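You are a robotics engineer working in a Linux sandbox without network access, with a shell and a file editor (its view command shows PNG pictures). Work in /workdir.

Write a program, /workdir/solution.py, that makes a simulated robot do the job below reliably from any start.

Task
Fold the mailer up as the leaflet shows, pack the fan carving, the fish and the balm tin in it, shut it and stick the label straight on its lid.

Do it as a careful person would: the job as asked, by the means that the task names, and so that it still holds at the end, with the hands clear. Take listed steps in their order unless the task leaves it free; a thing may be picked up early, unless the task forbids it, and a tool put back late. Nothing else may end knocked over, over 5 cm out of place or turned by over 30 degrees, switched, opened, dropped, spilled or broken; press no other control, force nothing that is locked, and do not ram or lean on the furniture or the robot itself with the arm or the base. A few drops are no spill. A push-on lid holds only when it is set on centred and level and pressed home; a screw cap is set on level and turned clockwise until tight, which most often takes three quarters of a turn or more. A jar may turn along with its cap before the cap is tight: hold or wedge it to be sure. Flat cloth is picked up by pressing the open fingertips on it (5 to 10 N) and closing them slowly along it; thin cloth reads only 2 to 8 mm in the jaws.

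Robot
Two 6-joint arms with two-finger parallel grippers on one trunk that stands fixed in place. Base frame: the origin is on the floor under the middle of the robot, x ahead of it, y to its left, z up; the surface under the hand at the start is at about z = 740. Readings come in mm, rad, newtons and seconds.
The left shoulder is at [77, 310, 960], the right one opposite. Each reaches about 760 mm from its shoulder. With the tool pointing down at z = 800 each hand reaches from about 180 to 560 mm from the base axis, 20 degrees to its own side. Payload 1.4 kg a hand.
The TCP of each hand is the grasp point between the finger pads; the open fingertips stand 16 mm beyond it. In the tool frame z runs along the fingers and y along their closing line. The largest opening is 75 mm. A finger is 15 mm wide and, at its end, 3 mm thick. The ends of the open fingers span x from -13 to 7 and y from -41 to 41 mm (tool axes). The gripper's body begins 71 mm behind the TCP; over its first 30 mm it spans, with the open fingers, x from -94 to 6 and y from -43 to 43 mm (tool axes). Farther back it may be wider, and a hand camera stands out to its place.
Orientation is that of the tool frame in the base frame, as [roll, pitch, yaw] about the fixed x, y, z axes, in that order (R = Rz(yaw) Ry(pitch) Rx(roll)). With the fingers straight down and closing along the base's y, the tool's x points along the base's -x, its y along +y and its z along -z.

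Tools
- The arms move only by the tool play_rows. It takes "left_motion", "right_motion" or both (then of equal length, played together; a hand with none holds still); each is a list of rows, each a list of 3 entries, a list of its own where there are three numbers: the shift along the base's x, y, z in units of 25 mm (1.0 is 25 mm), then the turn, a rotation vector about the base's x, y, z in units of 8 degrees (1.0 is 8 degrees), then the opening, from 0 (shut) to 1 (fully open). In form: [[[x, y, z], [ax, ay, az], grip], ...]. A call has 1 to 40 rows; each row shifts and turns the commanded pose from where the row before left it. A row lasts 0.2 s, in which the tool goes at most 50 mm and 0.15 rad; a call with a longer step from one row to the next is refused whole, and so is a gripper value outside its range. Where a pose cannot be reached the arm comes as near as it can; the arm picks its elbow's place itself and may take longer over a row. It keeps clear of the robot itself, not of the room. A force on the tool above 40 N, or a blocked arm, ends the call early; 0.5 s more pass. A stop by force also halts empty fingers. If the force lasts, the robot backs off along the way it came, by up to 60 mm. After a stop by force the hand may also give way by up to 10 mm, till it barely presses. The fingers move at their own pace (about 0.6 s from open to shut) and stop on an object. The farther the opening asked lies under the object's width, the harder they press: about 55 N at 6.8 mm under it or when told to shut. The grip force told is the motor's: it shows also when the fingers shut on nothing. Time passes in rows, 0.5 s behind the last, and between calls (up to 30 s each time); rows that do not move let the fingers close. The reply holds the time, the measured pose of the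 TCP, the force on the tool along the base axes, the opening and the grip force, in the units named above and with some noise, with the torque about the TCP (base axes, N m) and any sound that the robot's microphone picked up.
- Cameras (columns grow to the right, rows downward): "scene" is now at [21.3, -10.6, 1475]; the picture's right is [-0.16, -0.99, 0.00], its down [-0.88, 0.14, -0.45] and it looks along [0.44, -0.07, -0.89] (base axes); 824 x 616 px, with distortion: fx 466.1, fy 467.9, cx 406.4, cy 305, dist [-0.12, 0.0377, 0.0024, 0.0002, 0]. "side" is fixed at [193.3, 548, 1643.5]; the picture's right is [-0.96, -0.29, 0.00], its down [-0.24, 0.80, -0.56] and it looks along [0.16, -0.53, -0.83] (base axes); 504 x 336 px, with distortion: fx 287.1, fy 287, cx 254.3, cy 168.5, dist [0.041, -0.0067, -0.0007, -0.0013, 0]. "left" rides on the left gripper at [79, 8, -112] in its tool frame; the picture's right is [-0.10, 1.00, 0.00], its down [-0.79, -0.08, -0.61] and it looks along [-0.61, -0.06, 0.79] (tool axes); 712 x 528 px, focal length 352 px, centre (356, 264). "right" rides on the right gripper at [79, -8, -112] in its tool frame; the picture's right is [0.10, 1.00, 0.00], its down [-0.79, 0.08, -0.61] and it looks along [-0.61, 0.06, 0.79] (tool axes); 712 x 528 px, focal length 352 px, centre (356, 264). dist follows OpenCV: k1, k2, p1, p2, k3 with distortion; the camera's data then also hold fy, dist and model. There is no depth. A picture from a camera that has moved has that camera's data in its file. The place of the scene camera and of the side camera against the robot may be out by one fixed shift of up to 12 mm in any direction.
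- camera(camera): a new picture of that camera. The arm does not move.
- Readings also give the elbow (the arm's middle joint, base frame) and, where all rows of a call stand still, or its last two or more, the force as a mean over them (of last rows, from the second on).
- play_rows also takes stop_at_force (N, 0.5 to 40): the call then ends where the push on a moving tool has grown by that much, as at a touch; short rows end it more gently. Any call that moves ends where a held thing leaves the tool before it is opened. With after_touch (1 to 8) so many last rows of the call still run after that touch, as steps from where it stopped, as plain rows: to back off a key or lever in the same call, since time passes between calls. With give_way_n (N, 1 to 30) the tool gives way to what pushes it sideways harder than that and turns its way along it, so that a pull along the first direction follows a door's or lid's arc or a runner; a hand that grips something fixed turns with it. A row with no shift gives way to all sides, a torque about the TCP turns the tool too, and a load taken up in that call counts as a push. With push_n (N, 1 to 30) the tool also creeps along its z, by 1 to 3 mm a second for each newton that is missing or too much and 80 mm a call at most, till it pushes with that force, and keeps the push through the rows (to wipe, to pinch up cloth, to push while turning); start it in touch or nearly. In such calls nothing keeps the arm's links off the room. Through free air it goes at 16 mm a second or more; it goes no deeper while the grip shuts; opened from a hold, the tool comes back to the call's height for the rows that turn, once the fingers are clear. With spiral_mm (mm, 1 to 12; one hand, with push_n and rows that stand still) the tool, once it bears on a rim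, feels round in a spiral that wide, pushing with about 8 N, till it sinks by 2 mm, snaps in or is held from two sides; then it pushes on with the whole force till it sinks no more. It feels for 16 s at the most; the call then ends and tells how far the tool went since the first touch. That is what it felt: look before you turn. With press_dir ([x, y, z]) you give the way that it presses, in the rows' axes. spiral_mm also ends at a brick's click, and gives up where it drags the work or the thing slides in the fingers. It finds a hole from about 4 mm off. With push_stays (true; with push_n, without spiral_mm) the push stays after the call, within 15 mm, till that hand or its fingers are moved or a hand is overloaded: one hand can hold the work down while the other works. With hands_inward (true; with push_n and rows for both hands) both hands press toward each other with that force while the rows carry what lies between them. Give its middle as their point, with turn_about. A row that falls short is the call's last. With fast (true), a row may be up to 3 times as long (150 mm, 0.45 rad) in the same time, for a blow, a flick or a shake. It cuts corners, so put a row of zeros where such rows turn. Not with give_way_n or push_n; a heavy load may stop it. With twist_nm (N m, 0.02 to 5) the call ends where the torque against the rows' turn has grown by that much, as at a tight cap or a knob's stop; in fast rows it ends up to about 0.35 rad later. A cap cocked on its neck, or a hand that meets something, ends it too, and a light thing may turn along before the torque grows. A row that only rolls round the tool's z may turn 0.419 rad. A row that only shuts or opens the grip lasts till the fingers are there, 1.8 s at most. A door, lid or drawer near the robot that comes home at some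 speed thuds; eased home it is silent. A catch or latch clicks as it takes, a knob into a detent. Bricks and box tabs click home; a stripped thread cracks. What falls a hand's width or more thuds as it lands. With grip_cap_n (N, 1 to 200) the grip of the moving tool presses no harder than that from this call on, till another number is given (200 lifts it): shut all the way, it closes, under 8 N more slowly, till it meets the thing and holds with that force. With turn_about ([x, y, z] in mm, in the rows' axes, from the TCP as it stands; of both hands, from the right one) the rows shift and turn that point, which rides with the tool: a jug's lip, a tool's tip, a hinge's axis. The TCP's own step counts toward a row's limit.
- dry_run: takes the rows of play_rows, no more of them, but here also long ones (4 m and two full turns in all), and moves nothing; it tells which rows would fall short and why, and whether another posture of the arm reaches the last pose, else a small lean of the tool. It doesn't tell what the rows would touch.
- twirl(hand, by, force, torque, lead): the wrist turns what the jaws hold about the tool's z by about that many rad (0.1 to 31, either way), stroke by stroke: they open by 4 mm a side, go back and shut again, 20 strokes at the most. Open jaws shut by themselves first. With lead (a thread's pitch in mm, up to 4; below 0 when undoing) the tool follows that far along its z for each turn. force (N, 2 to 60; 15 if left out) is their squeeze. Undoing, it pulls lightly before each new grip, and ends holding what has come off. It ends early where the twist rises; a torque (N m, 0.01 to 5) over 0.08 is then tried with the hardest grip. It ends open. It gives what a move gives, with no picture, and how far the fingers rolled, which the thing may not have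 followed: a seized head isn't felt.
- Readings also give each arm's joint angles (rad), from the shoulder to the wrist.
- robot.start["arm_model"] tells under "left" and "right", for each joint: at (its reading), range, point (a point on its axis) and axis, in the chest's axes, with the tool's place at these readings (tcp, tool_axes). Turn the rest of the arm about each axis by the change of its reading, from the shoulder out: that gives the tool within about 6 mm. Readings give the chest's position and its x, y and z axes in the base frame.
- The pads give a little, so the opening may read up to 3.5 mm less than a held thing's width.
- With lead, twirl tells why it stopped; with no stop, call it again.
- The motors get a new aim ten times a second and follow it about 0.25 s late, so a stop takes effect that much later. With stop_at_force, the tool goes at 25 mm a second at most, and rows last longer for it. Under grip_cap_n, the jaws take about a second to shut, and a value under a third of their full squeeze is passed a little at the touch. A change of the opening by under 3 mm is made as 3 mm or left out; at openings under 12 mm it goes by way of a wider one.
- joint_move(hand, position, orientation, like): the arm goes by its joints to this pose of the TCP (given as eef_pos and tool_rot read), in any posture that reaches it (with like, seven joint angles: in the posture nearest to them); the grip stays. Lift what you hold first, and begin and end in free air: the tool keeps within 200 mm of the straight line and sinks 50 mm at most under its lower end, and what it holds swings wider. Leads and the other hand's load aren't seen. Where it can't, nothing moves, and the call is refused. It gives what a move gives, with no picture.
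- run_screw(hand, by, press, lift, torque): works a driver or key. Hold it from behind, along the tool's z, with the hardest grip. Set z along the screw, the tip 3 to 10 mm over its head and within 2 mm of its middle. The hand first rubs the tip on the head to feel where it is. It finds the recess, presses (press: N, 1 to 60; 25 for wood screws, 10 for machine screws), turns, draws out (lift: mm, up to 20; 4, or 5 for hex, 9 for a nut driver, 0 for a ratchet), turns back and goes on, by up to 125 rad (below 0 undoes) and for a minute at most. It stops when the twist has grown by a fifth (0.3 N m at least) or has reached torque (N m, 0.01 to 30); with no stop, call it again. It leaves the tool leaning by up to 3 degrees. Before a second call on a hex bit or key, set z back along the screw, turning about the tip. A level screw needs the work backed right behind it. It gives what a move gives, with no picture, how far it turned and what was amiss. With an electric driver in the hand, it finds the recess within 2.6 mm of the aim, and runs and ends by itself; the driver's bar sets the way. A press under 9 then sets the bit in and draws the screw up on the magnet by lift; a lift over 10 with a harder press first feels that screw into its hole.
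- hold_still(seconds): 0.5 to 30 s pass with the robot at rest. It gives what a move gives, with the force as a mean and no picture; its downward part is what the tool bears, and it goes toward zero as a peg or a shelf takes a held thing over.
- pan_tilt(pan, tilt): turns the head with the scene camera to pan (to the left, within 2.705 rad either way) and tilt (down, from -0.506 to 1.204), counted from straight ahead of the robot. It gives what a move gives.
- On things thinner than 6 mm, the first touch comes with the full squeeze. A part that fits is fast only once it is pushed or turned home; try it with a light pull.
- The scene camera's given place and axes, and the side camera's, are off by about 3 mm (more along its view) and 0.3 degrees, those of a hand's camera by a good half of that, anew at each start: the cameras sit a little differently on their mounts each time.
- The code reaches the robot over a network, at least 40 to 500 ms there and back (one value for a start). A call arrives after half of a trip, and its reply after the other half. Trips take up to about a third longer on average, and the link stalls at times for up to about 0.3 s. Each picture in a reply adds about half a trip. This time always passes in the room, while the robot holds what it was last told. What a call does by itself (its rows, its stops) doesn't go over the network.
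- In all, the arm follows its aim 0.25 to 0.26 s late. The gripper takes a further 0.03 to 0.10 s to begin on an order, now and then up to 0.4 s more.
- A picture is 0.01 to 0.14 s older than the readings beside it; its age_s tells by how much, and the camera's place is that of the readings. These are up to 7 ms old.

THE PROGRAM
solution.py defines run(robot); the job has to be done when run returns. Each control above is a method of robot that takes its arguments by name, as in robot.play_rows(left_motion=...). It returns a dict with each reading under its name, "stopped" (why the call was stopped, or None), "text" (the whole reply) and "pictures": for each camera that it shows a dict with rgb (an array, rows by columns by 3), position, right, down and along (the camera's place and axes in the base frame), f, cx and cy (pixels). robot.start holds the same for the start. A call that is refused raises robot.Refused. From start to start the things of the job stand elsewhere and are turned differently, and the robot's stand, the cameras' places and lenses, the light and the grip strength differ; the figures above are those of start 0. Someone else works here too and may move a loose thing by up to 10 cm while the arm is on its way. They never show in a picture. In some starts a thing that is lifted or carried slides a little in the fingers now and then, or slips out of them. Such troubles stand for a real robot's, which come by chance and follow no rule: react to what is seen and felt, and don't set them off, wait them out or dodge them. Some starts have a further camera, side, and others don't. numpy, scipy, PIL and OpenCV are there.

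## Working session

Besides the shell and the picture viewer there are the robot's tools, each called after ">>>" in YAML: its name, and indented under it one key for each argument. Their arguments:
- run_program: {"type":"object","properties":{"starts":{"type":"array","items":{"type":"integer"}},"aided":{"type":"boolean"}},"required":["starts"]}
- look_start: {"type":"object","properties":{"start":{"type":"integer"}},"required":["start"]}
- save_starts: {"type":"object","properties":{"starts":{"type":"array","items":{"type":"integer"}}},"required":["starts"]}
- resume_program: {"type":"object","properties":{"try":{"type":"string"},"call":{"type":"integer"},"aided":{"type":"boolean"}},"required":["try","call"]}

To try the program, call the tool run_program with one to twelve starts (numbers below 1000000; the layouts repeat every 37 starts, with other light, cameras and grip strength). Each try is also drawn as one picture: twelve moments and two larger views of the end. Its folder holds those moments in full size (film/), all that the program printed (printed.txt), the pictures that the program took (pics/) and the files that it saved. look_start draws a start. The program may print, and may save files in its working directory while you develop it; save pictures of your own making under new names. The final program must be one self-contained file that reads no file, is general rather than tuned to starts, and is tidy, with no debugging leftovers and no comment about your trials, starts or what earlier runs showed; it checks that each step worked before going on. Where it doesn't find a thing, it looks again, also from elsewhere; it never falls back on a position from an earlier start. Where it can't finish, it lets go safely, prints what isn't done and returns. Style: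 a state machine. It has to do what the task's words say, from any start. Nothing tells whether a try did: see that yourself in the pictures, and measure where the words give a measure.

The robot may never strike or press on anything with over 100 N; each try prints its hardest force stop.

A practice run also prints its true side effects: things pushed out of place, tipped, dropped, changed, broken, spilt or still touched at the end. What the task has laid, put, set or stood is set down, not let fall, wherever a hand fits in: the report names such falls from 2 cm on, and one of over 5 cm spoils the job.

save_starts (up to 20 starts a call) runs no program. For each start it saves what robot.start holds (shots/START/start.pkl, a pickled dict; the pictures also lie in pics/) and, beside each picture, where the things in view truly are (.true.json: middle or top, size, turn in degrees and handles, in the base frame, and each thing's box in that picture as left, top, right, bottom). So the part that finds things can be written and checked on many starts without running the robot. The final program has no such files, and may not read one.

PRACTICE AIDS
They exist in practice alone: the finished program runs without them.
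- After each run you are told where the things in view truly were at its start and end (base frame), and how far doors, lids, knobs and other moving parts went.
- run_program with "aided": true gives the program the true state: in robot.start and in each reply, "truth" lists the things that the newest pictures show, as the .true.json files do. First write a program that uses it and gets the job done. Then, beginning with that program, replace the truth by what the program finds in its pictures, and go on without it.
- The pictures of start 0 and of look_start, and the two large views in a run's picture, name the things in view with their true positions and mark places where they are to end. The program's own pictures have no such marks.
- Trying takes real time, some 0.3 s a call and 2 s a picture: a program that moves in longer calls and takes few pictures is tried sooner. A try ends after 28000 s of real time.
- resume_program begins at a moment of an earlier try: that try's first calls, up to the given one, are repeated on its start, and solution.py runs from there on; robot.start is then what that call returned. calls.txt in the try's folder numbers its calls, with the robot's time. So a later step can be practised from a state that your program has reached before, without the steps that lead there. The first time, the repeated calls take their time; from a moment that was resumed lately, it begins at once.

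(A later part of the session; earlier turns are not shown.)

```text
Setback in pin_ears: the front wall does not stand
The mailer is packed, shut and labelled.

start 49: the program ran to its end; ended at 994 s after 885 calls; force stops 0; side effects: none; picture: runs/086_start49/film.png
truly, at the start (base frame, mm): mailer middle [424.0, -69.0, 741.0], turned -104.0 degrees; fan carving middle [600.0, 265.0, 757.0], turned -90.0 degrees; mailer inside top [428.0, -70.0, 743.0], turned -104.0 degrees; fish middle [520.0, 266.0, 757.0], turned -90.0 degrees; balm tin middle [440.0, 265.0, 757.0], turned -90.0 degrees; label middle [512.0, -383.0, 815.0], turned -96.0 degrees; mailer front wall middle [329.0, -46.0, 741.0], turned to 0.0 degrees (shut 90.0, open 0.0); mailer right front ear middle [301.0, -166.0, 741.0], turned to -0.0 degrees (shut 90.0, open 0.0); mailer right outer wall middle [392.0, -201.0, 741.0], turned to 0.0 degrees (shut 90.0, open 0.0); yellow duster middle [358.0, 416.0, 758.0], its own corners [[268.0, 454.0, 741.0], [249.0, 409.0, 741.0], [448.0, 415.0, 741.0], [398.0, 485.0, 743.0]], 31% lying open; mailer right wall top middle [383.0, -239.0, 741.0], turned to 0.0 degrees (shut 90.0, open 0.0); mailer left front ear middle [359.0, 73.0, 741.0], turned to -0.0 degrees (shut 90.0, open 0.0); mailer right inner wall middle [374.0, -278.0, 741.0], turned to 0.0 degrees (shut 90.0, open 0.0); mailer right back ear middle [489.0, -211.0, 741.0], turned to 0.0 degrees (shut 90.0, open 0.0); mailer back wall middle [519.0, -92.0, 741.0], turned to -0.0 degrees (shut 90.0, open 0.0); mailer left outer wall middle [456.0, 62.0, 741.0], turned to 0.0 degrees (shut 90.0, open 0.0)
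truly, at the end (base frame, mm): mailer middle [345.0, -6.0, 741.0], turned -93.0 degrees; fan carving middle [350.0, -48.0, 751.0], turned -20.0 degrees; mailer inside top [349.0, -6.0, 743.0], turned -93.0 degrees; fish middle [352.0, 5.0, 751.0], turned -3.0 degrees; balm tin middle [350.0, 46.0, 751.0], turned -93.0 degrees; label middle [343.0, -27.0, 814.0], turned -92.0 degrees; yellow duster middle [358.0, 416.0, 758.0], its own corners [[268.0, 454.0, 741.0], [249.0, 409.0, 741.0], [448.0, 415.0, 741.0], [398.0, 485.0, 743.0]], 31% lying open; label feeder middle [550.0, -387.0, 777.0], turned -96.0 degrees; blue duster middle [584.0, 424.0, 755.0], its own corners [[560.0, 417.0, 746.0], [515.0, 392.0, 741.0], [694.0, 395.0, 741.0], [690.0, 520.0, 741.0]], 35% lying open; order board middle [520.0, 265.0, 744.0], turned -90.0 degrees; mailer right wall top middle [341.0, -101.0, 815.0], turned to 88.5 degrees (shut 90.0, open 0.0); mailer right outer wall middle [341.0, -104.0, 778.0], turned to 89.6 degrees (shut 90.0, open 0.0); mailer right front ear middle [307.0, -99.0, 777.0], turned to 89.6 degrees (shut 90.0, open 0.0); mailer left wall top middle [350.0, 89.0, 815.0], turned to 76.9 degrees (shut 90.0, open 0.0); mailer right inner wall middle [341.0, -97.0, 779.0], turned to 90.9 degrees (shut 90.0, open 0.0); mailer right back ear middle [374.0, -103.0, 776.0], turned to 89.6 degrees (shut 90.0, open 0.0)
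truly, parts that move: mailer front wall turns from 90 (shut) to 0 (open) degrees: 0 at the start, 0 to 90.7 on the way, 89.4 at the end; mailer right front ear turns from 90 (shut) to 0 (open) degrees: -0 at the start, -0 to 172 on the way, 89.6 at the end; mailer right outer wall turns from 90 (shut) to 0 (open) degrees: 0 at the start, 0 to 90.4 on the way, 89.6 at the end; mailer right wall top turns from 90 (shut) to 0 (open) degrees: 0 at the start, -0.8 to 90.4 on the way, 88.5 at the end; mailer left front ear turns from 90 (shut) to 0 (open) degrees: -0 at the start, -0 to 170 on the way, 89.6 at the end; mailer right inner wall turns from 90 (shut) to 0 (open) degrees: 0 at the start, 0 to 140.1 on the way, 90.9 at the end; mailer right back ear turns from 90 (shut) to 0 (open) degrees: 0 at the start, 0 to 172 on the way, 89.6 at the end; mailer back wall turns from 90 (shut) to 0 (open) degrees: -0 at the start, -0 to 92.2 on the way, 90.7 at the end
The mailer is packed, shut and labelled.
```

```bash
cd /workdir && wc -l src/*.py && cat src/h_job.py
```

```text
  123 src/a_geom.py
  266 src/b_arm.py
  152 src/c_flat.py
   38 src/d_box.py
  206 src/e_sight.py
  281 src/f_moves.py
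  105 src/g_lid.py
  100 src/g_pack.py
  538 src/h_job.py
 1809 total


# ---------------------------------------------------------------- what the robot knows of the work

SURVEY = [dict(u=10, w=60, z=130, heading=20, pitch=-10), dict(u=20, w=110, z=110, heading=85),
          dict(u=10, w=70, z=70, heading=100, roll=-20), dict(u=30, w=120, z=80, heading=65, pitch=20),
          dict(u=20, w=110, z=90, heading=40, roll=25), dict(u=10, w=90, z=80, roll=35),
          dict(u=30, w=50, z=70, pitch=15), dict(u=10, w=0, z=70, heading=-30, roll=-10, pitch=-15)]
# For each kind of hinge: the least angle that will do once it is creased, the usual one, and the largest.
CREASED = {'inner': (22, 30, 140), 'ear': (78, 90, 120), 'front': (19, 28, 92), 'back': (0, 41, 60),
           'outer': (19, 30, 70), 'tuck': (52, 68, 110), 'wing': (85, 100, 135), 'lid': (89, 90, 92)}


def side_hinges(hand):
    return [f'{hand.name} {part}' for part in ('outer', 'top', 'inner')]


class Bench:
    """The two hands, and the mailer's place and folds as last seen."""

    def __init__(self, robot):
        self.robot = robot
        self.left, self.right = self.hands = [Hand(robot, name, robot.start) for name in ('left', 'right')]
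        self.left.other, self.right.other = self.right, self.left
        self.box = self.lane = self.scene_pose = self.label = None
        self.folds = dict.fromkeys(PANELS, 0.0)

    def park(self):
        for hand in self.hands:
            hand.park()

    def scene(self):
        view = View(self.robot.camera(camera='scene')['pictures']['scene'])
        if self.scene_pose:
            view.place, view.axes = self.scene_pose
        return view

    def locate_blank(self):
        view = self.scene()
        rough = search_blank(view, self.box, 130, 40, cell=3.0)
        if len(settle_view(view, rough, (8, 4, 3), [30, 30, 0, 0, 0, 5])[0]) < 80:
            raise Failed('the blank is not in sight')
        place, axes = self.scene_pose
        back = axes @ view.axes.T
        self.box = Frame(*(place + back @ (rough.origin - view.place))[:2], rough.yaw + turn_of(back)[2])

    def survey(self, hand):
        """Learn an arm's errors from its camera's pictures of the blank."""
        sightings, misses, before = [], [], self.box
        for stance in SURVEY:
            hand.fly(Frame(np.clip(self.box.x, 310, 380), self.box.y), **stance)
            view = hand.look()
            hide_shut_fingers(view, hand.side)
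            carry_view(view, search_blank(view, self.box, 60, 12, blur=2), self.box)
            if len(settle_view(view, self.box, (15, 8, 4, 3), [30, 30, 30, 8, 8, 8])[0]) > 40:
                sightings.append((view, view.place, view.axes))
                misses = fit_arm(hand, sightings)
        if sum(miss < 5 for miss in misses) < 5:
            raise Failed(f'the {hand.name} hand\'s pictures of the blank do not agree')
        hand.chain.tip = FINGERTIP + np.median([see_fingertips(view) for view, _, _ in sightings], 0)
        hand.fly(self.box, u=0, w=80, z=50, gap=8)
        hand.chain.tip[2] += touch_down(hand, CARD) - CARD + 0.5
        hand.sweep([dict(z=20), dict(z=160, w=100)])
        hand.park()
        self.locate_blank()
        if not self.box.near(before, 2, 1):
            raise Failed('the blank has moved')

    def locate(self, *hands):
        """Find the mailer anew; the stances of the given hands, which are at it, go along. Gives the sight of it."""
        edges = Edges(self.scene(), self.box)
        edges.locate(self.folds)
        self.box = edges.frame
        for hand in hands:
            if not hand.frame.near(self.box, 25, 10):
                raise Failed('the mailer has moved')
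            hand.frame = self.box
        return edges

    def measure(self, *groups, hand=None):
        """Find the mailer and the angles of some groups of hinges, with the help of a hand's camera if given."""
        sights = [self.locate()]
        if hand:
            sights.append(Edges(hand.look(), self.box, 3))
            sights[1].search(self.folds, 4, 0.7, 1.2)
        self.fit(sights, groups)

    def fit(self, sights, groups, reluctance=0.5):
        for names in groups:
            choices = {name: [self.folds[name], *np.arange(0, CREASED[name.split()[-1]][2], 1.5 * len(names)**2)]
                       for name in names}
            self.folds.update(fit_hinges(sights, self.folds, choices, reluctance))

    def overviews(self):
        """Sights of the mailer with the hands clear: from the scene camera, then from each hand's camera."""
        yield Edges(self.scene(), self.box)
        for hand in self.hands:
            hand.fly(Frame(0, self.lane), u=370, w=260, z=220, heading=90, pitch=30, gap=0 if hand.has_label else 74)
            view = hand.look()
            hand.park()
            yield Edges(view, self.box)

    def reassess(self, doubtful):
        """Find the mailer by the panels that are not in doubt, then the angles of the doubtful hinges."""
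        for edges in self.overviews():
            with suppress(Failed):
                edges.locate({**self.folds, **dict.fromkeys(doubtful, np.nan)})
                self.fit([edges], [doubtful], reluctance=7)
            with suppress(Failed):
                edges.locate(self.folds)
                self.box = edges.frame
                return
        raise Failed('the mailer is not in sight')

    def creased(self, name):
        return self.folds[name] >= CREASED[name.split()[-1]][0]

    def until_creased(self, name, tries, hand=None):
        """Give out tries till a hinge is seen to stay folded far enough."""
        for attempt in tries:
            if self.creased(name):
                return
            yield attempt
            self.folds[name] = CREASED[name.split()[-1]][1]
            self.measure([name], hand=hand)
        if not self.creased(name):
            raise Failed(f'the {name} hinge does not stay folded')

    def seek(self, hand, name, ground, swing):
        """Look for a thing on a hand's side with the scene camera, then with that hand's camera."""
        region = Frame(450, self.lane + 200 * hand.side)
        spot = see_thing(self.scene(), name, region, ground, 330, swing)
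        for w, heading in (330, 0), (240, 25), (400, -15):
            if spot is None:
                hand.fly(Frame(0, self.lane), u=290, w=w, z=200, heading=heading, gap=74)
                spot = see_thing(hand.look(), name, region, ground, 330, swing)
        return spot

    def pitch_by_label(self, hand):
        """How far a hand at the blank's side has to lean back to stay clear of the label's free end."""
        if hand is self.left or self.label is None:
            return 0
        return np.clip((112 - self.box.local(self.label.origin)[0]) / 2.5, 0, 14)

    def slide_box(self, x, y):
        """Take the box by its left side to a place, and keep hold of it."""
        hold_side(self.left, self.box)
        self.box = Frame(x, y)
        self.left.carry(self.box)

    def bring_box(self, x, y):
        if not self.box.near(Frame(x, y), 18, 5):
            self.slide_box(x, y)
            leave_side(self.left)
            self.locate()

    def locked(self, hand):
        return self.folds[hand.name + ' outer'] > 83

    def check_side(self, hand):
        """Tells whether a side that was rolled in is seen to stay so; notes its angles if it has sprung open."""
        outer, top, inner = side_hinges(hand)
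        edges = self.locate()
        sprung = {**self.folds, outer: 50, top: 30, inner: 80}
        sprung.update(fit_hinges([edges], sprung, {outer: np.arange(35, 70, 3), inner: np.arange(50, 105, 5)}))
        if edges.score(sprung) > edges.score(self.folds) + 9:
            self.folds.update({outer: sprung[outer], top: 0, inner: sprung[top] + sprung[inner]})
        return self.locked(hand)

    def doubt_left_side(self):
        """See whether the left side has come open and let the walls fall."""
        edges = Edges(self.scene(), self.box)
        unrolled = {'front': 50, 'back': 40, 'left outer': 50, 'left top': 0, 'left inner': 100}
        self.folds = max(self.folds, {**self.folds, **unrolled}, key=lambda folds: edges.find(folds)[0])

    def spring_back(self):
        """Note the angles to which the flaps return when no hand holds them."""
        limits = {'right wing': 100} if self.locked(self.left) else {'front': 50, 'back': 40}
        self.folds.update({name: min(self.folds[name], limit) for name, limit in limits.items()})
        for hand in self.hands:
            if not self.locked(hand):
                self.folds[hand.name + ' inner'] += self.folds[hand.name + ' top']
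                self.folds[hand.name + ' top'] = 0

    def fold_side(self, hand):
        outer, top, inner = side_hinges(hand)
        for _ in range(3):
            for _ in self.until_creased(outer, range(3)):
                lift_side(hand, self.box, self.folds[outer], self.folds[inner])
            roll_side(hand, self.box, self.folds[outer], self.folds[inner])
            self.folds.update({outer: 90, top: 85, inner: 95})
            pressed = lock_side(hand)
            if self.check_side(hand) and pressed:
                return
        raise Failed(f'the {hand.name} side does not lock')


# ---------------------------------------------------------------- the state machine

# The hinges whose angles are in doubt when a state breaks off.
AT_STAKE = {'raise_back': ['back'], 'raise_front': ['back'], 'pin_ears': ['back'], 'crease_tuck': ['tuck'],
            'lock_left_side': ['left outer', 'left inner'], 'lock_right_side': ['right outer', 'right inner'],
            'shut_lid': ['lid', 'tuck']}


class Job(Bench):
    """The states of the job. Each does one step, checks it, and gives the state that follows."""

    def __init__(self, robot):
        super().__init__(robot)
        self.packed, self.labelled, self.setbacks, self.broken_off = set(), False, 0, None

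    def advance(self, state):
        try:
            return state()
        except (Failed, self.robot.Refused) as trouble:
            print(f'Setback in {state.__name__}: {trouble}')
            self.setbacks += 1
            if state != self.recover:
                self.broken_off = state.__name__
            return self.recover if self.setbacks < 12 else self.finish

    def find_blank(self):
        """Find the blank, and take the scene camera's sight of it as the measure of all places."""
        self.park()
        for pan, tilt in (-0.1, 1.08), (-0.4, 1.0), (0.3, 1.0):
            self.robot.pan_tilt(pan=pan, tilt=tilt)
            view = self.scene()
            self.box = search_blank(view, Frame(350, 400 * pan), 240, 60, cell=3.0)
            if len(settle_view(view, self.box, (8, 4, 3), [30, 30, 8, 0.3, 0.3, 5])[0]) > 110:
                self.scene_pose, self.lane = (view.place, view.axes), self.box.y
                return self.survey_arms
        raise Failed('the blank is not in sight')

    def survey_arms(self):
        for hand in self.hands:
            if not hand.surveyed:
                self.survey(hand)
                hand.surveyed = True
        self.label = self.seek(self.right, 'label', FEEDER, 45)
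        self.park()
        return self.square_blank

    def square_blank(self):
        """Lay the blank square to the robot, where both hands reach all its flaps."""
        goal = Frame(np.clip(self.box.x, 303, 345), self.lane + 5)
        for _ in range(4):
            if not self.box.near(goal, 15, 5):
                drag(self.hands, self.box, goal)
                self.box = goal
                self.locate()
        if not self.box.near(goal, 30, 10):
            raise Failed('the blank does not slide')
        return self.crease_flaps

    def crease_flaps(self):
        """Crease the inner wall and the ears of each side while the other hand holds the blank down."""
        for hand in self.right, self.left:
            holder = hand.other
            inner, front, back = (f'{hand.name} {flap}' for flap in ('inner', 'front ear', 'back ear'))
            if all(map(self.creased, (inner, front, back))):
                continue
            hand.fly(self.box, u=0, w=200, z=110)
            holder.fly(self.box, u=-15, w=48, z=90, heading=85, pitch=30, gap=74)
            press_down(holder, 20, (0, -4))
            self.locate()
            for force in self.until_creased(inner, (15, 18, 12) * 2, hand):
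                start_side(hand, self.box, force, self.pitch_by_label(hand))
            for _ in self.until_creased(front, range(4), hand):
                crease_ear(hand, self.box, -84, self.folds[front])
            hand.go(u=0, w=170, z=105, pitch=0)
            holder.sweep([dict(push=NO_PUSH), dict(z=20), dict(u=45)])
            press_down(holder, 20, (0, -4))
            self.locate()
            for _ in self.until_creased(back, range(4), hand):
                crease_ear(hand, self.box, 88, self.folds[back])
            holder.sweep([dict(push=NO_PUSH), dict(z=90), dict(w=120), dict(w=180, z=130, heading=20, pitch=0)])
        return self.raise_back

    def raise_back(self):
        """Lift the back wall by its left ear, and hand it over to the right hand."""
        left, right, wall = self.left, self.right, self.folds['back']
        self.locate()
        grip_back_ear(left, self.box, wall, max(6, wall - 30))
        turn_back_wall(left, (wall, 0), (max(wall, 20), 2))
        self.box = Frame(np.clip(self.box.x, 345, 374), self.lane + 10)
        left.carry(self.box)
        turn_back_wall(left, (max(wall, 20), 2), (42, 1))
        self.folds['back'] = 41
        self.locate()
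        grip_back_ear(right, self.box, 41, 3)
        leave_back_ear(left)
        self.box = Frame(378, self.lane + 20)
        right.carry(self.box)
        right.sweep([dict(push=(5, 0, 0))] * 4 + [dict(push=NO_PUSH)])
        return self.raise_front

    def raise_front(self):
        self.locate()
        self.left.fly(self.box, u=-102, w=60, z=100, heading=90, pitch=16, gap=30)
        if self.folds['front']:
            self.measure(['front'], hand=self.left)
        for _ in self.until_creased('front', range(3), self.left):
            tip_box(self.right)
        self.right.go(push=(-2, 0, -8), speed=3, **on_back_ear(45, 7))
        self.folds['back'] = 45
        self.locate(self.left)
        raise_front_wall(self.left, self.folds['front'])
        self.folds['front'] = 88
        return self.pin_ears

    def pin_ears(self):
        """Take both right ears in the right hand, which so holds the front and the back wall upright."""
        left, right = self.left, self.right
        self.locate(right)
        right.go(push=NO_PUSH)
        turn_back_wall(right, (45, 0), (70, 0))
        self.folds['back'] = 89
        for heading, slack in (0, 4.5), (2.5, 4.5), (-2.5, 4.5), (1, 7), (-1.5, 10), (-4.5, 20), (4.5, 20):
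            if pin_front_ear(right, heading, slack):
                left.go(gap=24, settle=2)
                self.measure(['front'], hand=left)
                if self.folds['front'] > 85:
                    break
                left.go(gap=0)
            right.sweep([dict(push=NO_PUSH, **on_back_ear(88, 46)), on_back_ear(70, 32)], speed=12)
        else:
            raise Failed('the front ear does not go between the fingers')
        left.go(gap=40)
        left.sweep([dict(z=110), dict(w=150, z=130, gap=0)])
        self.measure(['front'])
        if self.folds['front'] < 80:
            raise Failed('the front wall does not stand')
        return self.lock_left_side

    def lock_left_side(self):
        self.fold_side(self.left)
        self.folds.update(front=89.5, back=89.5)
        self.right.go(gap=16, push=NO_PUSH)
        self.right.sweep([dict(u=20, z=90, pitch=42), dict(u=-15, w=200, z=150, pitch=12)])
        return self.lock_right_side

    def lock_right_side(self):
        if not self.check_side(self.left):
            raise Failed('the left side has come open')
        self.slide_box(378, self.lane + 90)
        self.left.go(push=(0, 0, -10))
        self.locate()
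        self.fold_side(self.right)
        self.right.park()
        leave_side(self.left)
        return self.pack

    def pack(self):
        if not self.check_side(self.right):
            raise Failed('the right side has come open')
        self.bring_box(350, max(self.lane + 20, -110))
        self.park()
        spots = {name: self.seek(self.left, name, BOARD, 180) for name in GOODS if name not in self.packed}
        for name, spot in spots.items():
            if spot is None:
                raise Failed(f'the {name} is not in sight')
            if not self.holds(spot):
                self.fetch(name, spot)
            self.packed.add(name)
        return self.check_packing

    def holds(self, spot):
        return all(np.abs(self.box.local(spot.origin)[:2]) < (HALF_DEPTH, EAR_HINGE))

    def fetch(self, name, spot):
        """Take a thing that was seen at a frame, after a closer look, and lay it in the box."""
        hand = self.left
        for _ in range(4):
            flip = (spot.yaw + 25) % 180 - 25 - spot.yaw
            hold = GOODS[name][1] * cos(flip)
            hover(hand, name, spot.moved(0, 0, flip))
            seen = see_thing(hand.look(), name, spot, BOARD, 120, 20)
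            if seen and seen.near(spot, 25, 15):
                straddle(hand, seen.moved(0, 0, flip), hold)
                spot, seen = seen, see_thing(hand.look(), name, seen, BOARD, 120, 20) or seen
                if seen.near(spot, 12, 10):
                    pick(hand, name)
                    self.locate()
                    return lay(hand, name, self.box, hold)
            if seen is None:
                break
            spot = seen
        raise Failed(f'the {name} is not where it was')

    def check_packing(self):
        self.park()
        view = self.locate().view
        for name in GOODS:
            spot = see_thing(view, name, self.box.moved(80, 150, 0), CARD, 330, 180)
            if spot and not self.holds(spot):
                self.packed.remove(name)
                raise Failed(f'the {name} is not in the box')
        self.bring_box(352, np.clip(self.lane + 60, -45, 20))
        return self.crease_tuck

    def crease_tuck(self):
        """Crease the tuck flap while the left hand holds the lid."""
        left, right = self.left, self.right
        hold_lid(left, self.box)
        left.go(push=(-2, 0, -5))
        self.locate()
        for _ in self.until_creased('tuck', range(3)):
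            if self.folds['tuck'] < 25:
                start_tuck(right, self.box)
                self.folds['tuck'] = 35
                self.locate()
            fold_tuck(right, self.box, 0, 127, w=16, force=6)
            right.go(settle=5)
            leave_tuck(right)
        return self.crease_wings

    def crease_wings(self):
        """Crease the right wing, and hold the lid by it for the left one."""
        left, right = self.left, self.right
        fold_wing(right, self.box)
        self.folds['right wing'] = 175
        right.go(push=(-1, 0, -9))
        if not left.parked:
            left.go(gap=30, push=NO_PUSH)
            left.go(w=190, z=165)
        self.locate()
        fold_wing(left, self.box)
        left.go(settle=3)
        for hand in self.hands:
            leave_wing(hand)
            self.folds[hand.name + ' wing'] = CREASED['wing'][1]
        self.locate()
        return self.shut_lid

    def shut_lid(self):
        right, lid = self.right, self.folds['lid']
        if lid < 60:
            fold_tuck(right, self.box, lid, 110, w=5, force=3)
            lower_lid(right, lid)
        for w in 5, -20, 25, 5:
            if right.parked:
                right.fly(self.box, u=-10, w=w, z=170, heading=90, pitch=42, gap=70, finger=OUTER)
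            press_lid(right)
            self.park()
            self.folds.update(lid=90, tuck=90)
            self.measure(['lid'])
            if self.creased('lid'):
                return self.fetch_label
            if self.folds['lid'] < 60:
                break
        raise Failed('the lid does not stay shut')

    def fetch_label(self):
        right = self.right
        label = self.seek(right, 'label', FEEDER, 45)
        if label is None:
            raise Failed('the label is not in sight')
        if self.holds(label):
            reach_label(self.left, label)
            return self.press_label
        right.fly(label, u=-70, w=0, z=120, heading=90, roll=-55, gap=16)
        label = see_label_closely(right.look(), label)
        if label is None:
            raise Failed('the label is not where it was')
        take_label(right, label)
        return self.stick_label

    def stick_label(self):
        """See how the label hangs in the fingers, and lay it straight on the lid."""
        left, right = self.left, self.right
        self.locate()
        spot = self.box.moved(*LABEL_PLACE)
        right.fly(spot, u=-15, w=0, z=165, heading=90, roll=-60)
        hanging = spot.moved(12, 0, 0).sloped(146, 33)
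        label = (see_thing(self.scene(), 'label', hanging, 0, 20, 20)
                 or see_thing(right.look(), 'label', hanging, 0, 20, 20))
        if label is None:
            right.has_label = False
            raise Failed('the label is not in the fingers')
        lay_label(right, spot.moved(0, 0, hanging.yaw - label.yaw).moved(0, -hanging.local(label.origin)[1], 0))
        reach_label(left, spot)
        free_label(right)
        right.park()
        return self.press_label

    def press_label(self):
        rub_label(self.left)
        self.park()
        label = see_thing(self.locate().view, 'label', self.box, LID_TOP, 70, 30)
        if label is None:
            raise Failed('the label is not on the lid')
        self.labelled = label.near(self.box.moved(*LABEL_PLACE), 20, 8)
        return self.finish

    def recover(self):
        """Clear the hands, see how far the mailer is folded, and go on from there."""
        for hand in self.hands:
            if not hand.parked:
                let_go(hand)
        self.park()
        if not self.scene_pose:
            return self.find_blank
        if not self.right.surveyed:
            self.locate_blank()
            return self.survey_arms
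        if self.locked(self.left) and self.broken_off.startswith('lock'):
            self.doubt_left_side()
        self.spring_back()
        self.reassess(AT_STAKE.get(self.broken_off, []))
        self.spring_back()
        if not self.locked(self.left):
            return self.square_blank if self.broken_off in ('square_blank', 'crease_flaps') else self.raise_back
        for done, state in ((self.locked(self.right), self.lock_right_side), (len(self.packed) == len(GOODS), self.pack),
                            (self.folds['tuck'] > 25, self.check_packing), (self.creased('right wing'), self.crease_tuck),
                            (self.creased('left wing'), self.crease_wings), (self.creased('lid'), self.shut_lid)):
            if not done:
                return state
        return self.stick_label if self.right.has_label else self.fetch_label

    def finish(self):
        for hand in self.hands:
            if not hand.parked:
                with suppress(Failed, self.robot.Refused):
                    let_go(hand)
                    hand.park()
        steps = {'folding the mailer': all(map(self.locked, self.hands)),
                 **{f'packing the {name}': name in self.packed for name in GOODS},
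                 'shutting the lid': self.creased('lid'), 'sticking the label on straight': self.labelled}
        undone = [step for step, done in steps.items() if not done]
        print('Not done: ' + ', '.join(undone) if undone else 'The mailer is packed, shut and labelled.')


def run(robot):
    job = Job(robot)
    state = job.find_blank
    while state:
        state = job.advance(state)
```

```bash
cd /workdir && cat src/f_moves.py
```

```text
# ---------------------------------------------------------------- moves by touch

NO_PUSH = (0, 0, 0)


def press_down(hand, force, against=(0, 0), height=CARD):
    """Set the fingertips on what lies under them and leave them pressing."""
    hand.sweep([dict(z=height + 9), dict(z=height - 1, speed=4), dict(push=(0, 0, 3 - force)),
                dict(push=(*against, 3 - force))])


def touch_down(hand, height=0.0, reach=9, force=-np.inf):
    """Lower the working point till it stays behind its command and feels a force; give the height at which it rests."""
    hand.sweep([dict(z=height + 14), dict(z=height + 7, speed=4)])
    lag = hand.miss()[2]
    for depth in np.arange(1, reach, 1.3):
        hand.go(z=height - lag - depth, speed=3)
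        if hand.miss()[2] > lag + 1.2 and hand.force[2] > force:
            return hand.where()[2]
    raise Failed('nothing was felt under the fingers')


def pinch(hand, what, thinnest=1.0, thickest=4.5, **change):
    hand.go(gap=0, **change)
    if not thinnest < hand.gap < thickest:
        hand.go(settle=3)
    if not thinnest < hand.gap < thickest:
        raise Failed(f'the {what} is not between the fingers')


def let_go(hand):
    """Set down what a hand carries, open its fingers and draw them out of whatever they are at."""
    hand.take_stance()
    while hand.laden and hand.gap > 10 and hand.miss()[2] < 4:
        hand.go(z=hand.stance['z'] - 6, gap=0)
    hand.laden = False
    hand.sweep([dict(gap=0 if hand.has_label else min(hand.gap + 16, WIDEST))], settle=3, grip_cap_n=200)
    ways = [dict(z=max(hand.stance['z'] + 70, 150)), dict(w=min(hand.stance['w'] + 140, 450))]
    for way in ways[::-1] if abs(hand.axes[1, 2]) > 0.85 else ways:
        with suppress(Failed):
            hand.go(speed=12, **way)


# ---------------------------------------------------------------- moves for the flat blank

HALF_DEPTH, WALL = 61.5, 73.0
EAR_HINGE, EAR = 95.0, 57.5
SIDE_HINGE, SIDE_EDGE, ROLL_HINGE, TAB = 98.2, 250.0, 175.0, 3.0


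def drag(hands, box, goal):
    """Slide the flat blank to a goal under the fingertips of both hands."""
    for hand in hands:
        hand.fly(box, u=0, w=135, z=45, gap=30)
        touch_down(hand, CARD)
        hand.go(push=(0, 0, -5))
        spot = hand.mirror * [0, 135, 0]
        way = (goal.world(spot) - box.world(spot)) @ goal.axes * hand.mirror
        hand.stance['push'] = way * 6 / max(np.linalg.norm(way), 8) - [0, 0, 5]
    for share in 0.1, 0.4, 0.7, 1, 1, 1, 1:
        for hand in hands:
            lack = np.r_[np.clip(0.35 * hand.miss()[:2], -2, 2), np.clip(0.5 * (15 - hand.force[2]), -4, 3)]
            hand.stance['push'] = hand.stance['push'] - lack
        hands[0].carry(box.toward(goal, share), both=True)
    for hand in hands:
        u, w, _ = hand.where()
        hand.go(u=u, w=w, push=(0, 0, -4))
    for hand in hands:
        hand.sweep([dict(push=NO_PUSH), dict(z=10), dict(z=60)])


def on_arc(key, hinge, angle, radius, height=CARD / 2, force=0.0, lead=0.0, **rest):
    """The stance on a flap that is folded up by an angle, pushing toward its hinge and leading round it."""
    away, up = np.sign(hinge) * np.array([key == 'u', key == 'w', 0]), np.array([0, 0, 1])
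    push = -(force * cos(angle) + lead * sin(angle)) * away + (lead * cos(angle) - force * sin(angle)) * up
    return {key: hinge + np.sign(hinge) * radius * cos(angle), 'z': height + radius * sin(angle), 'push': push, **rest}


def feel_edge(hand, edge):
    """Slide a fingertip along the table till it stops at a flap's edge; give that edge and the table's height."""
    hand.go(w=edge + 7, z=20, push=NO_PUSH)
    table = touch_down(hand)
    hand.go(w=edge, z=hand.stance['z'] - 0.8, push=(0, -14, 0), speed=1)
    while hand.where()[2] < table + 0.8 and hand.stance['z'] < table + 4:
        hand.go(z=hand.stance['z'] + 0.9, settle=1)
    return np.clip(hand.where()[1], edge - 5, edge + 4), table


def lift_by_edge(hand, hinge, edge, angle, force=16, dip=0):
    """Raise a flat flap by the friction of a fingertip against its edge, and let it spring back.

    Up to the angle dip the hand turns with the flap, so that its other finger keeps the hinge down.
    """
    edge, table = feel_edge(hand, edge)
    hand.sweep([dict(w=edge, push=(0, -force, 0))]
               + [on_arc('w', hinge, a, edge - hinge, table + 1.5, force + min(a / 4, 2), speed=1 if a < 8 else 3 + a / 6,
                         roll=hand.stance['roll'] - min(a, np.interp(a, (25, 60), (dip, 0))))
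                  for a in np.r_[5, 8, np.linspace(13, angle, 9)]])
    hand.go(speed=8, **on_arc('w', hinge, angle - 6, edge - hinge + 12, table))
    return table


def start_side(hand, box, force, pitch):
    """Bend a side's inner wall up so far that a finger gets under it."""
    hand.fly(box, u=-30, w=SIDE_EDGE, z=70, roll=4, pitch=pitch, gap=73, finger=OUTER)
    hand.go(u=next((u for u in range(-44, 0, 8) if hand.reaches(u=u - 4, z=-12)), 0), z=45)
    lift_by_edge(hand, ROLL_HINGE, SIDE_EDGE + TAB * (hand.stance['u'] < -10), 85, force, dip=9)
    hand.go(u=-20, w=205, z=105)


def crease_ear(hand, box, u, angle):
    """Fold an ear, from the angle that it has, so far over its flat wall that it springs back to upright."""
    hand.fly(box, u=u, w=160, z=80, roll=4, pitch=-14 * (u < 0), gap=60, finger=OUTER)
    table = lift_by_edge(hand, EAR_HINGE, EAR_HINGE + EAR, 68) if angle < 20 else 1
    hand.sweep([dict(w=160, z=50, roll=15, gap=30), dict(w=158, z=table + 4, roll=18)]
               + [dict(w=w, z=z, roll=22, speed=8) for w, z in ((140, table + 6), (128, 16), (112, 28), (95, 38))])
    hand.sweep([on_arc('w', EAR_HINGE, a, 41, roll=25, gap=20) for a in (115, 140, 158, 172)], speed=10,
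               settle=20 if hand.name == 'left' else 8)
    hand.sweep([on_arc('w', EAR_HINGE, a, 44) for a in (130, 100, 75)] + [dict(z=90, w=130, roll=10)], speed=16)


# ---------------------------------------------------------------- moves for the walls

def on_back_ear(wall, pitch, up=37, out=30, floor=0):
    """The stance on a back ear, so far up its wall and out from it; wall and floor slope by these angles."""
    height = 2 * HALF_DEPTH * sin(floor) + up * sin(wall) + out * cos(wall)
    return dict(u=HALF_DEPTH * (2 * cos(floor) - 1) + up * cos(wall) - out * sin(wall),
                z=height + CARD / 2 - FINGERTIP_HALF_WIDTH * abs(sin(pitch)), pitch=pitch)


def grip_back_ear(hand, box, wall, pitch):
    hand.fly(box, w=EAR_HINGE + 3, gap=40, **on_back_ear(wall, pitch, up=60 + wall / 3, out=90))
    hand.sweep([dict(speed=16, **on_back_ear(wall, pitch)), dict(w=EAR_HINGE)])
    pinch(hand, 'back ear')


def turn_back_wall(hand, start, end):
    """Take the back wall, by its gripped ear, from one pair of wall and floor slopes to another."""
    lean = hand.stance['pitch'] - start[0]
    hand.sweep([on_back_ear(wall, wall + lean, floor=floor) for wall, floor in np.linspace(start, end, 12)], settle=1)
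    if hand.gap < 0.8:
        raise Failed('the back ear has slipped from the fingers')


def leave_back_ear(hand):
    hand.go(gap=35)
    hand.sweep([on_back_ear(40, 0, up=70, out=75), dict(u=0, w=170, z=150, pitch=10)])


def tip_box(hand):
    """Tip the box by its back ear over its front wall, which the other hand holds down, and so crease that wall."""
    press_down(hand.other, 12)
    turn_back_wall(hand, (41, 1), (88, 68))
    turn_back_wall(hand, (88, 68), (58, 30))
    hand.other.sweep([dict(push=NO_PUSH), dict(z=55)])
    turn_back_wall(hand, (58, 30), (41, 1))


def raise_front_wall(hand, rest):
    """Take the front wall's raised edge on a pad, push the wall upright and pinch it."""
    depth = min(WALL * sin(rest) - 13, 25)

    def by_edge(angle):
        return on_arc('u', -HALF_DEPTH, angle, WALL, CARD / 2 - depth + np.interp(angle, (28, 60), (0, 4)),
                      3 * cos(angle), (angle - rest) / 15, gap=np.interp(angle, (40, 85), (74, 20)))

    hand.sweep([dict(u=-138, gap=74, finger=INNER, speed=25), dict(z=22, speed=14)]
               + [by_edge(angle) for angle in np.linspace(rest, 90, 9)], speed=8)
    hand.go(z=40, roll=-1, pitch=28, gap=16, push=(3.5, 0, -1), speed=8)
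    pinch(hand, 'front wall', 1, 6, u=-HALF_DEPTH + 2, finger=MIDDLE, push=NO_PUSH, settle=2)


def pin_front_ear(hand, heading, slack):
    """Lower the fingers that hold the back ear over the front ear. Tells whether that went in between them."""
    hand.sweep([dict(heading=heading, w=EAR_HINGE + 30 * sin(heading), **on_back_ear(70, 32))]
               + [on_back_ear(wall, wall - 42) for wall in (80, 90)] + [dict(push=(-3, 0, -10))], speed=12, settle=1)
    lag, force = hand.miss(), hand.force[2]
    for pitch in 52, 55, 57, 59, 61, 63:
        hand.go(settle=1, **on_back_ear(90, pitch))
        if hand.miss()[2] - lag[2] + (hand.force[2] - force) / 4 > 3:
            break
    return pitch > 56 and hand.miss()[0] - lag[0] < slack


def on_inner_wall(outer, bend, radius=45, off=3, **rest):
    """The stance on a side's inner wall when the outer wall slopes and the inner is bent by these angles."""
    slopes = np.array([outer, outer + bend / 2, outer + bend, outer + bend - 90])
    lengths = np.array([WALL, 6.9, radius, off])
    return dict(w=SIDE_HINGE + lengths @ cos(slopes), z=CARD / 2 + lengths @ sin(slopes), **rest)


def lift_side(hand, box, outer, bend):
    """Pinch a side's bent inner wall and draw the outer wall up by it, so that it stays half raised."""
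    edge = on_inner_wall(outer, bend, 75, 0)['w']
    hand.fly(box, u=-15, w=edge + 32, z=115, roll=35, pitch=12, gap=70, finger=OUTER)
    hand.sweep([dict(w=max(edge + beyond, 206), z=z) for beyond, z in ((32, 75), (16, 31), (0, 17), (-17, 14))]
               + [on_inner_wall(outer, 55 - outer, off=1)], speed=14)
    hand.go(gap=0, settle=1)
    if hand.gap > 1:
        hand.sweep([on_inner_wall(outer, 90 - roll - outer, off=0, finger=MIDDLE, roll=roll, pitch=12 + outer / 5)
                    for outer, roll in np.linspace((10, 29), (80, -12), 8)], speed=16, settle=3)
    hand.go(gap=40, finger=MIDDLE)
    hand.sweep([dict(w=hand.stance['w'] + 20, z=170), dict(w=235, z=150, roll=30)])


def astride_side(outer, bend):
    """The stance with the inner fingertip on a side's inner wall and the outer one behind its outer wall."""
    stance = on_inner_wall(outer, bend, np.interp(bend, (30, 62, 100), (22, 40, 50)), finger=INNER)
    beside = np.interp(bend, (62, 100, 125, 155), (3, 10, 10, 3))
    out = SIDE_HINGE + 58 * cos(outer) + beside * sin(outer) - stance['w']
    down = stance['z'] - 58 * sin(outer) + beside * cos(outer)
    roll = np.clip(np.degrees(np.arctan2(down, out)), 3, 50)
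    pitch = np.interp(outer, (50, 88), (15, np.interp(bend, (62, 100), (32, 42))))
    gap = np.clip(min(out / cos(roll), (stance['z'] - 16) / sin(roll)), 30, 74)
    return dict(stance, u=np.interp(pitch, (15, 32), (-5, 5)), roll=roll, pitch=pitch, gap=gap)


def roll_side(hand, box, outer, bend):
    """Lead a half raised side over the ears and take it between the fingers."""
    first, over = astride_side(outer, bend), (88, np.clip(bend, 62, 85))
    slope = 75 - first['roll']
    before = dict(first, w=first['w'] + 65 * cos(slope), z=first['z'] + 65 * sin(slope))
    hand.fly(box, **dict(before, z=155))
    hand.sweep([dict(before, speed=20)] + [astride_side(*pair) for pair in np.linspace((outer, bend), over, 7)],
               speed=12)
    hand.sweep([astride_side(*pair) for pair in np.linspace(over, (89, 155), 9)], speed=10)


def squeeze_side(hand):
    """Shut the fingers on a straddled side. Tells whether both its walls are between them."""
    for _ in range(4):
        hand.go(w=EAR_HINGE, z=25, gap=0, settle=3)
        if hand.gap < 9.8:
            break
        hand.go(gap=hand.gap + 4)
    return 6.5 < hand.gap < 15


def press_side(hand):
    """Press a squeezed side's tabs home with the palm, while the fingers only guide its walls."""
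    hand.clicks, force = 0, 24
    hand.sweep([dict(gap=0)], settle=2, grip_cap_n=2)
    for _ in range(3):
        if hand.squeeze > 12:
            hand.go(gap=hand.gap + 5, settle=1)
            hand.sweep([dict(gap=0)], settle=8, grip_cap_n=4)
    hand.sweep([dict(z=18, push=(0, 0, -share * force)) for share in (0, 0.2, 0.4, 0.6, 0.8, 0.9, 1)], settle=4)
    for _ in range(18):
        full = np.linalg.norm(hand.force) > 32.5 or force > 50
        force += 0 if full else 3
        hand.go(push=(0, 0, -force), settle=8 if full else 4)
        if full and hand.clicks:
            break
    hand.sweep([dict(push=(0, 0, -12)), dict(push=NO_PUSH)])
    hand.sweep([dict(gap=28), dict(z=27, speed=3)], settle=2, grip_cap_n=200)


def lock_side(hand):
    """Shut a straddled side and leave it. Tells whether it could be pressed."""
    hand.sweep([dict(finger=MIDDLE, u=u, w=101 - gap / 2, gap=gap, roll=0, z=25) for u, gap in ((15, 28), (21, 22))],
               speed=10)
    squeezed = any(squeeze_side(hand) for _ in range(3))
    if squeezed:
        press_side(hand)
    hand.go(w=EAR_HINGE - 1, gap=26 if squeezed else 60, settle=2)
    hand.sweep([dict(z=40), dict(u=5, z=110, pitch=30), dict(u=-35, pitch=18), dict(u=-50, w=190, z=125)], speed=16)
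    return squeezed


def hold_side(hand, box):
    """Take a locked side between the fingers, not so hard that its tabs are wedged out."""
    hand.fly(box, u=-25, w=EAR_HINGE, z=115, pitch=18, gap=34)
    hand.sweep([dict(z=42)], speed=16, grip_cap_n=22)
    pinch(hand, 'side of the box', 7, 12, settle=3)


def leave_side(hand):
    hand.go(gap=26, push=NO_PUSH, settle=2)
    hand.sweep([dict(z=105, u=-35), dict(z=125, u=-50, w=190)], grip_cap_n=200)
```

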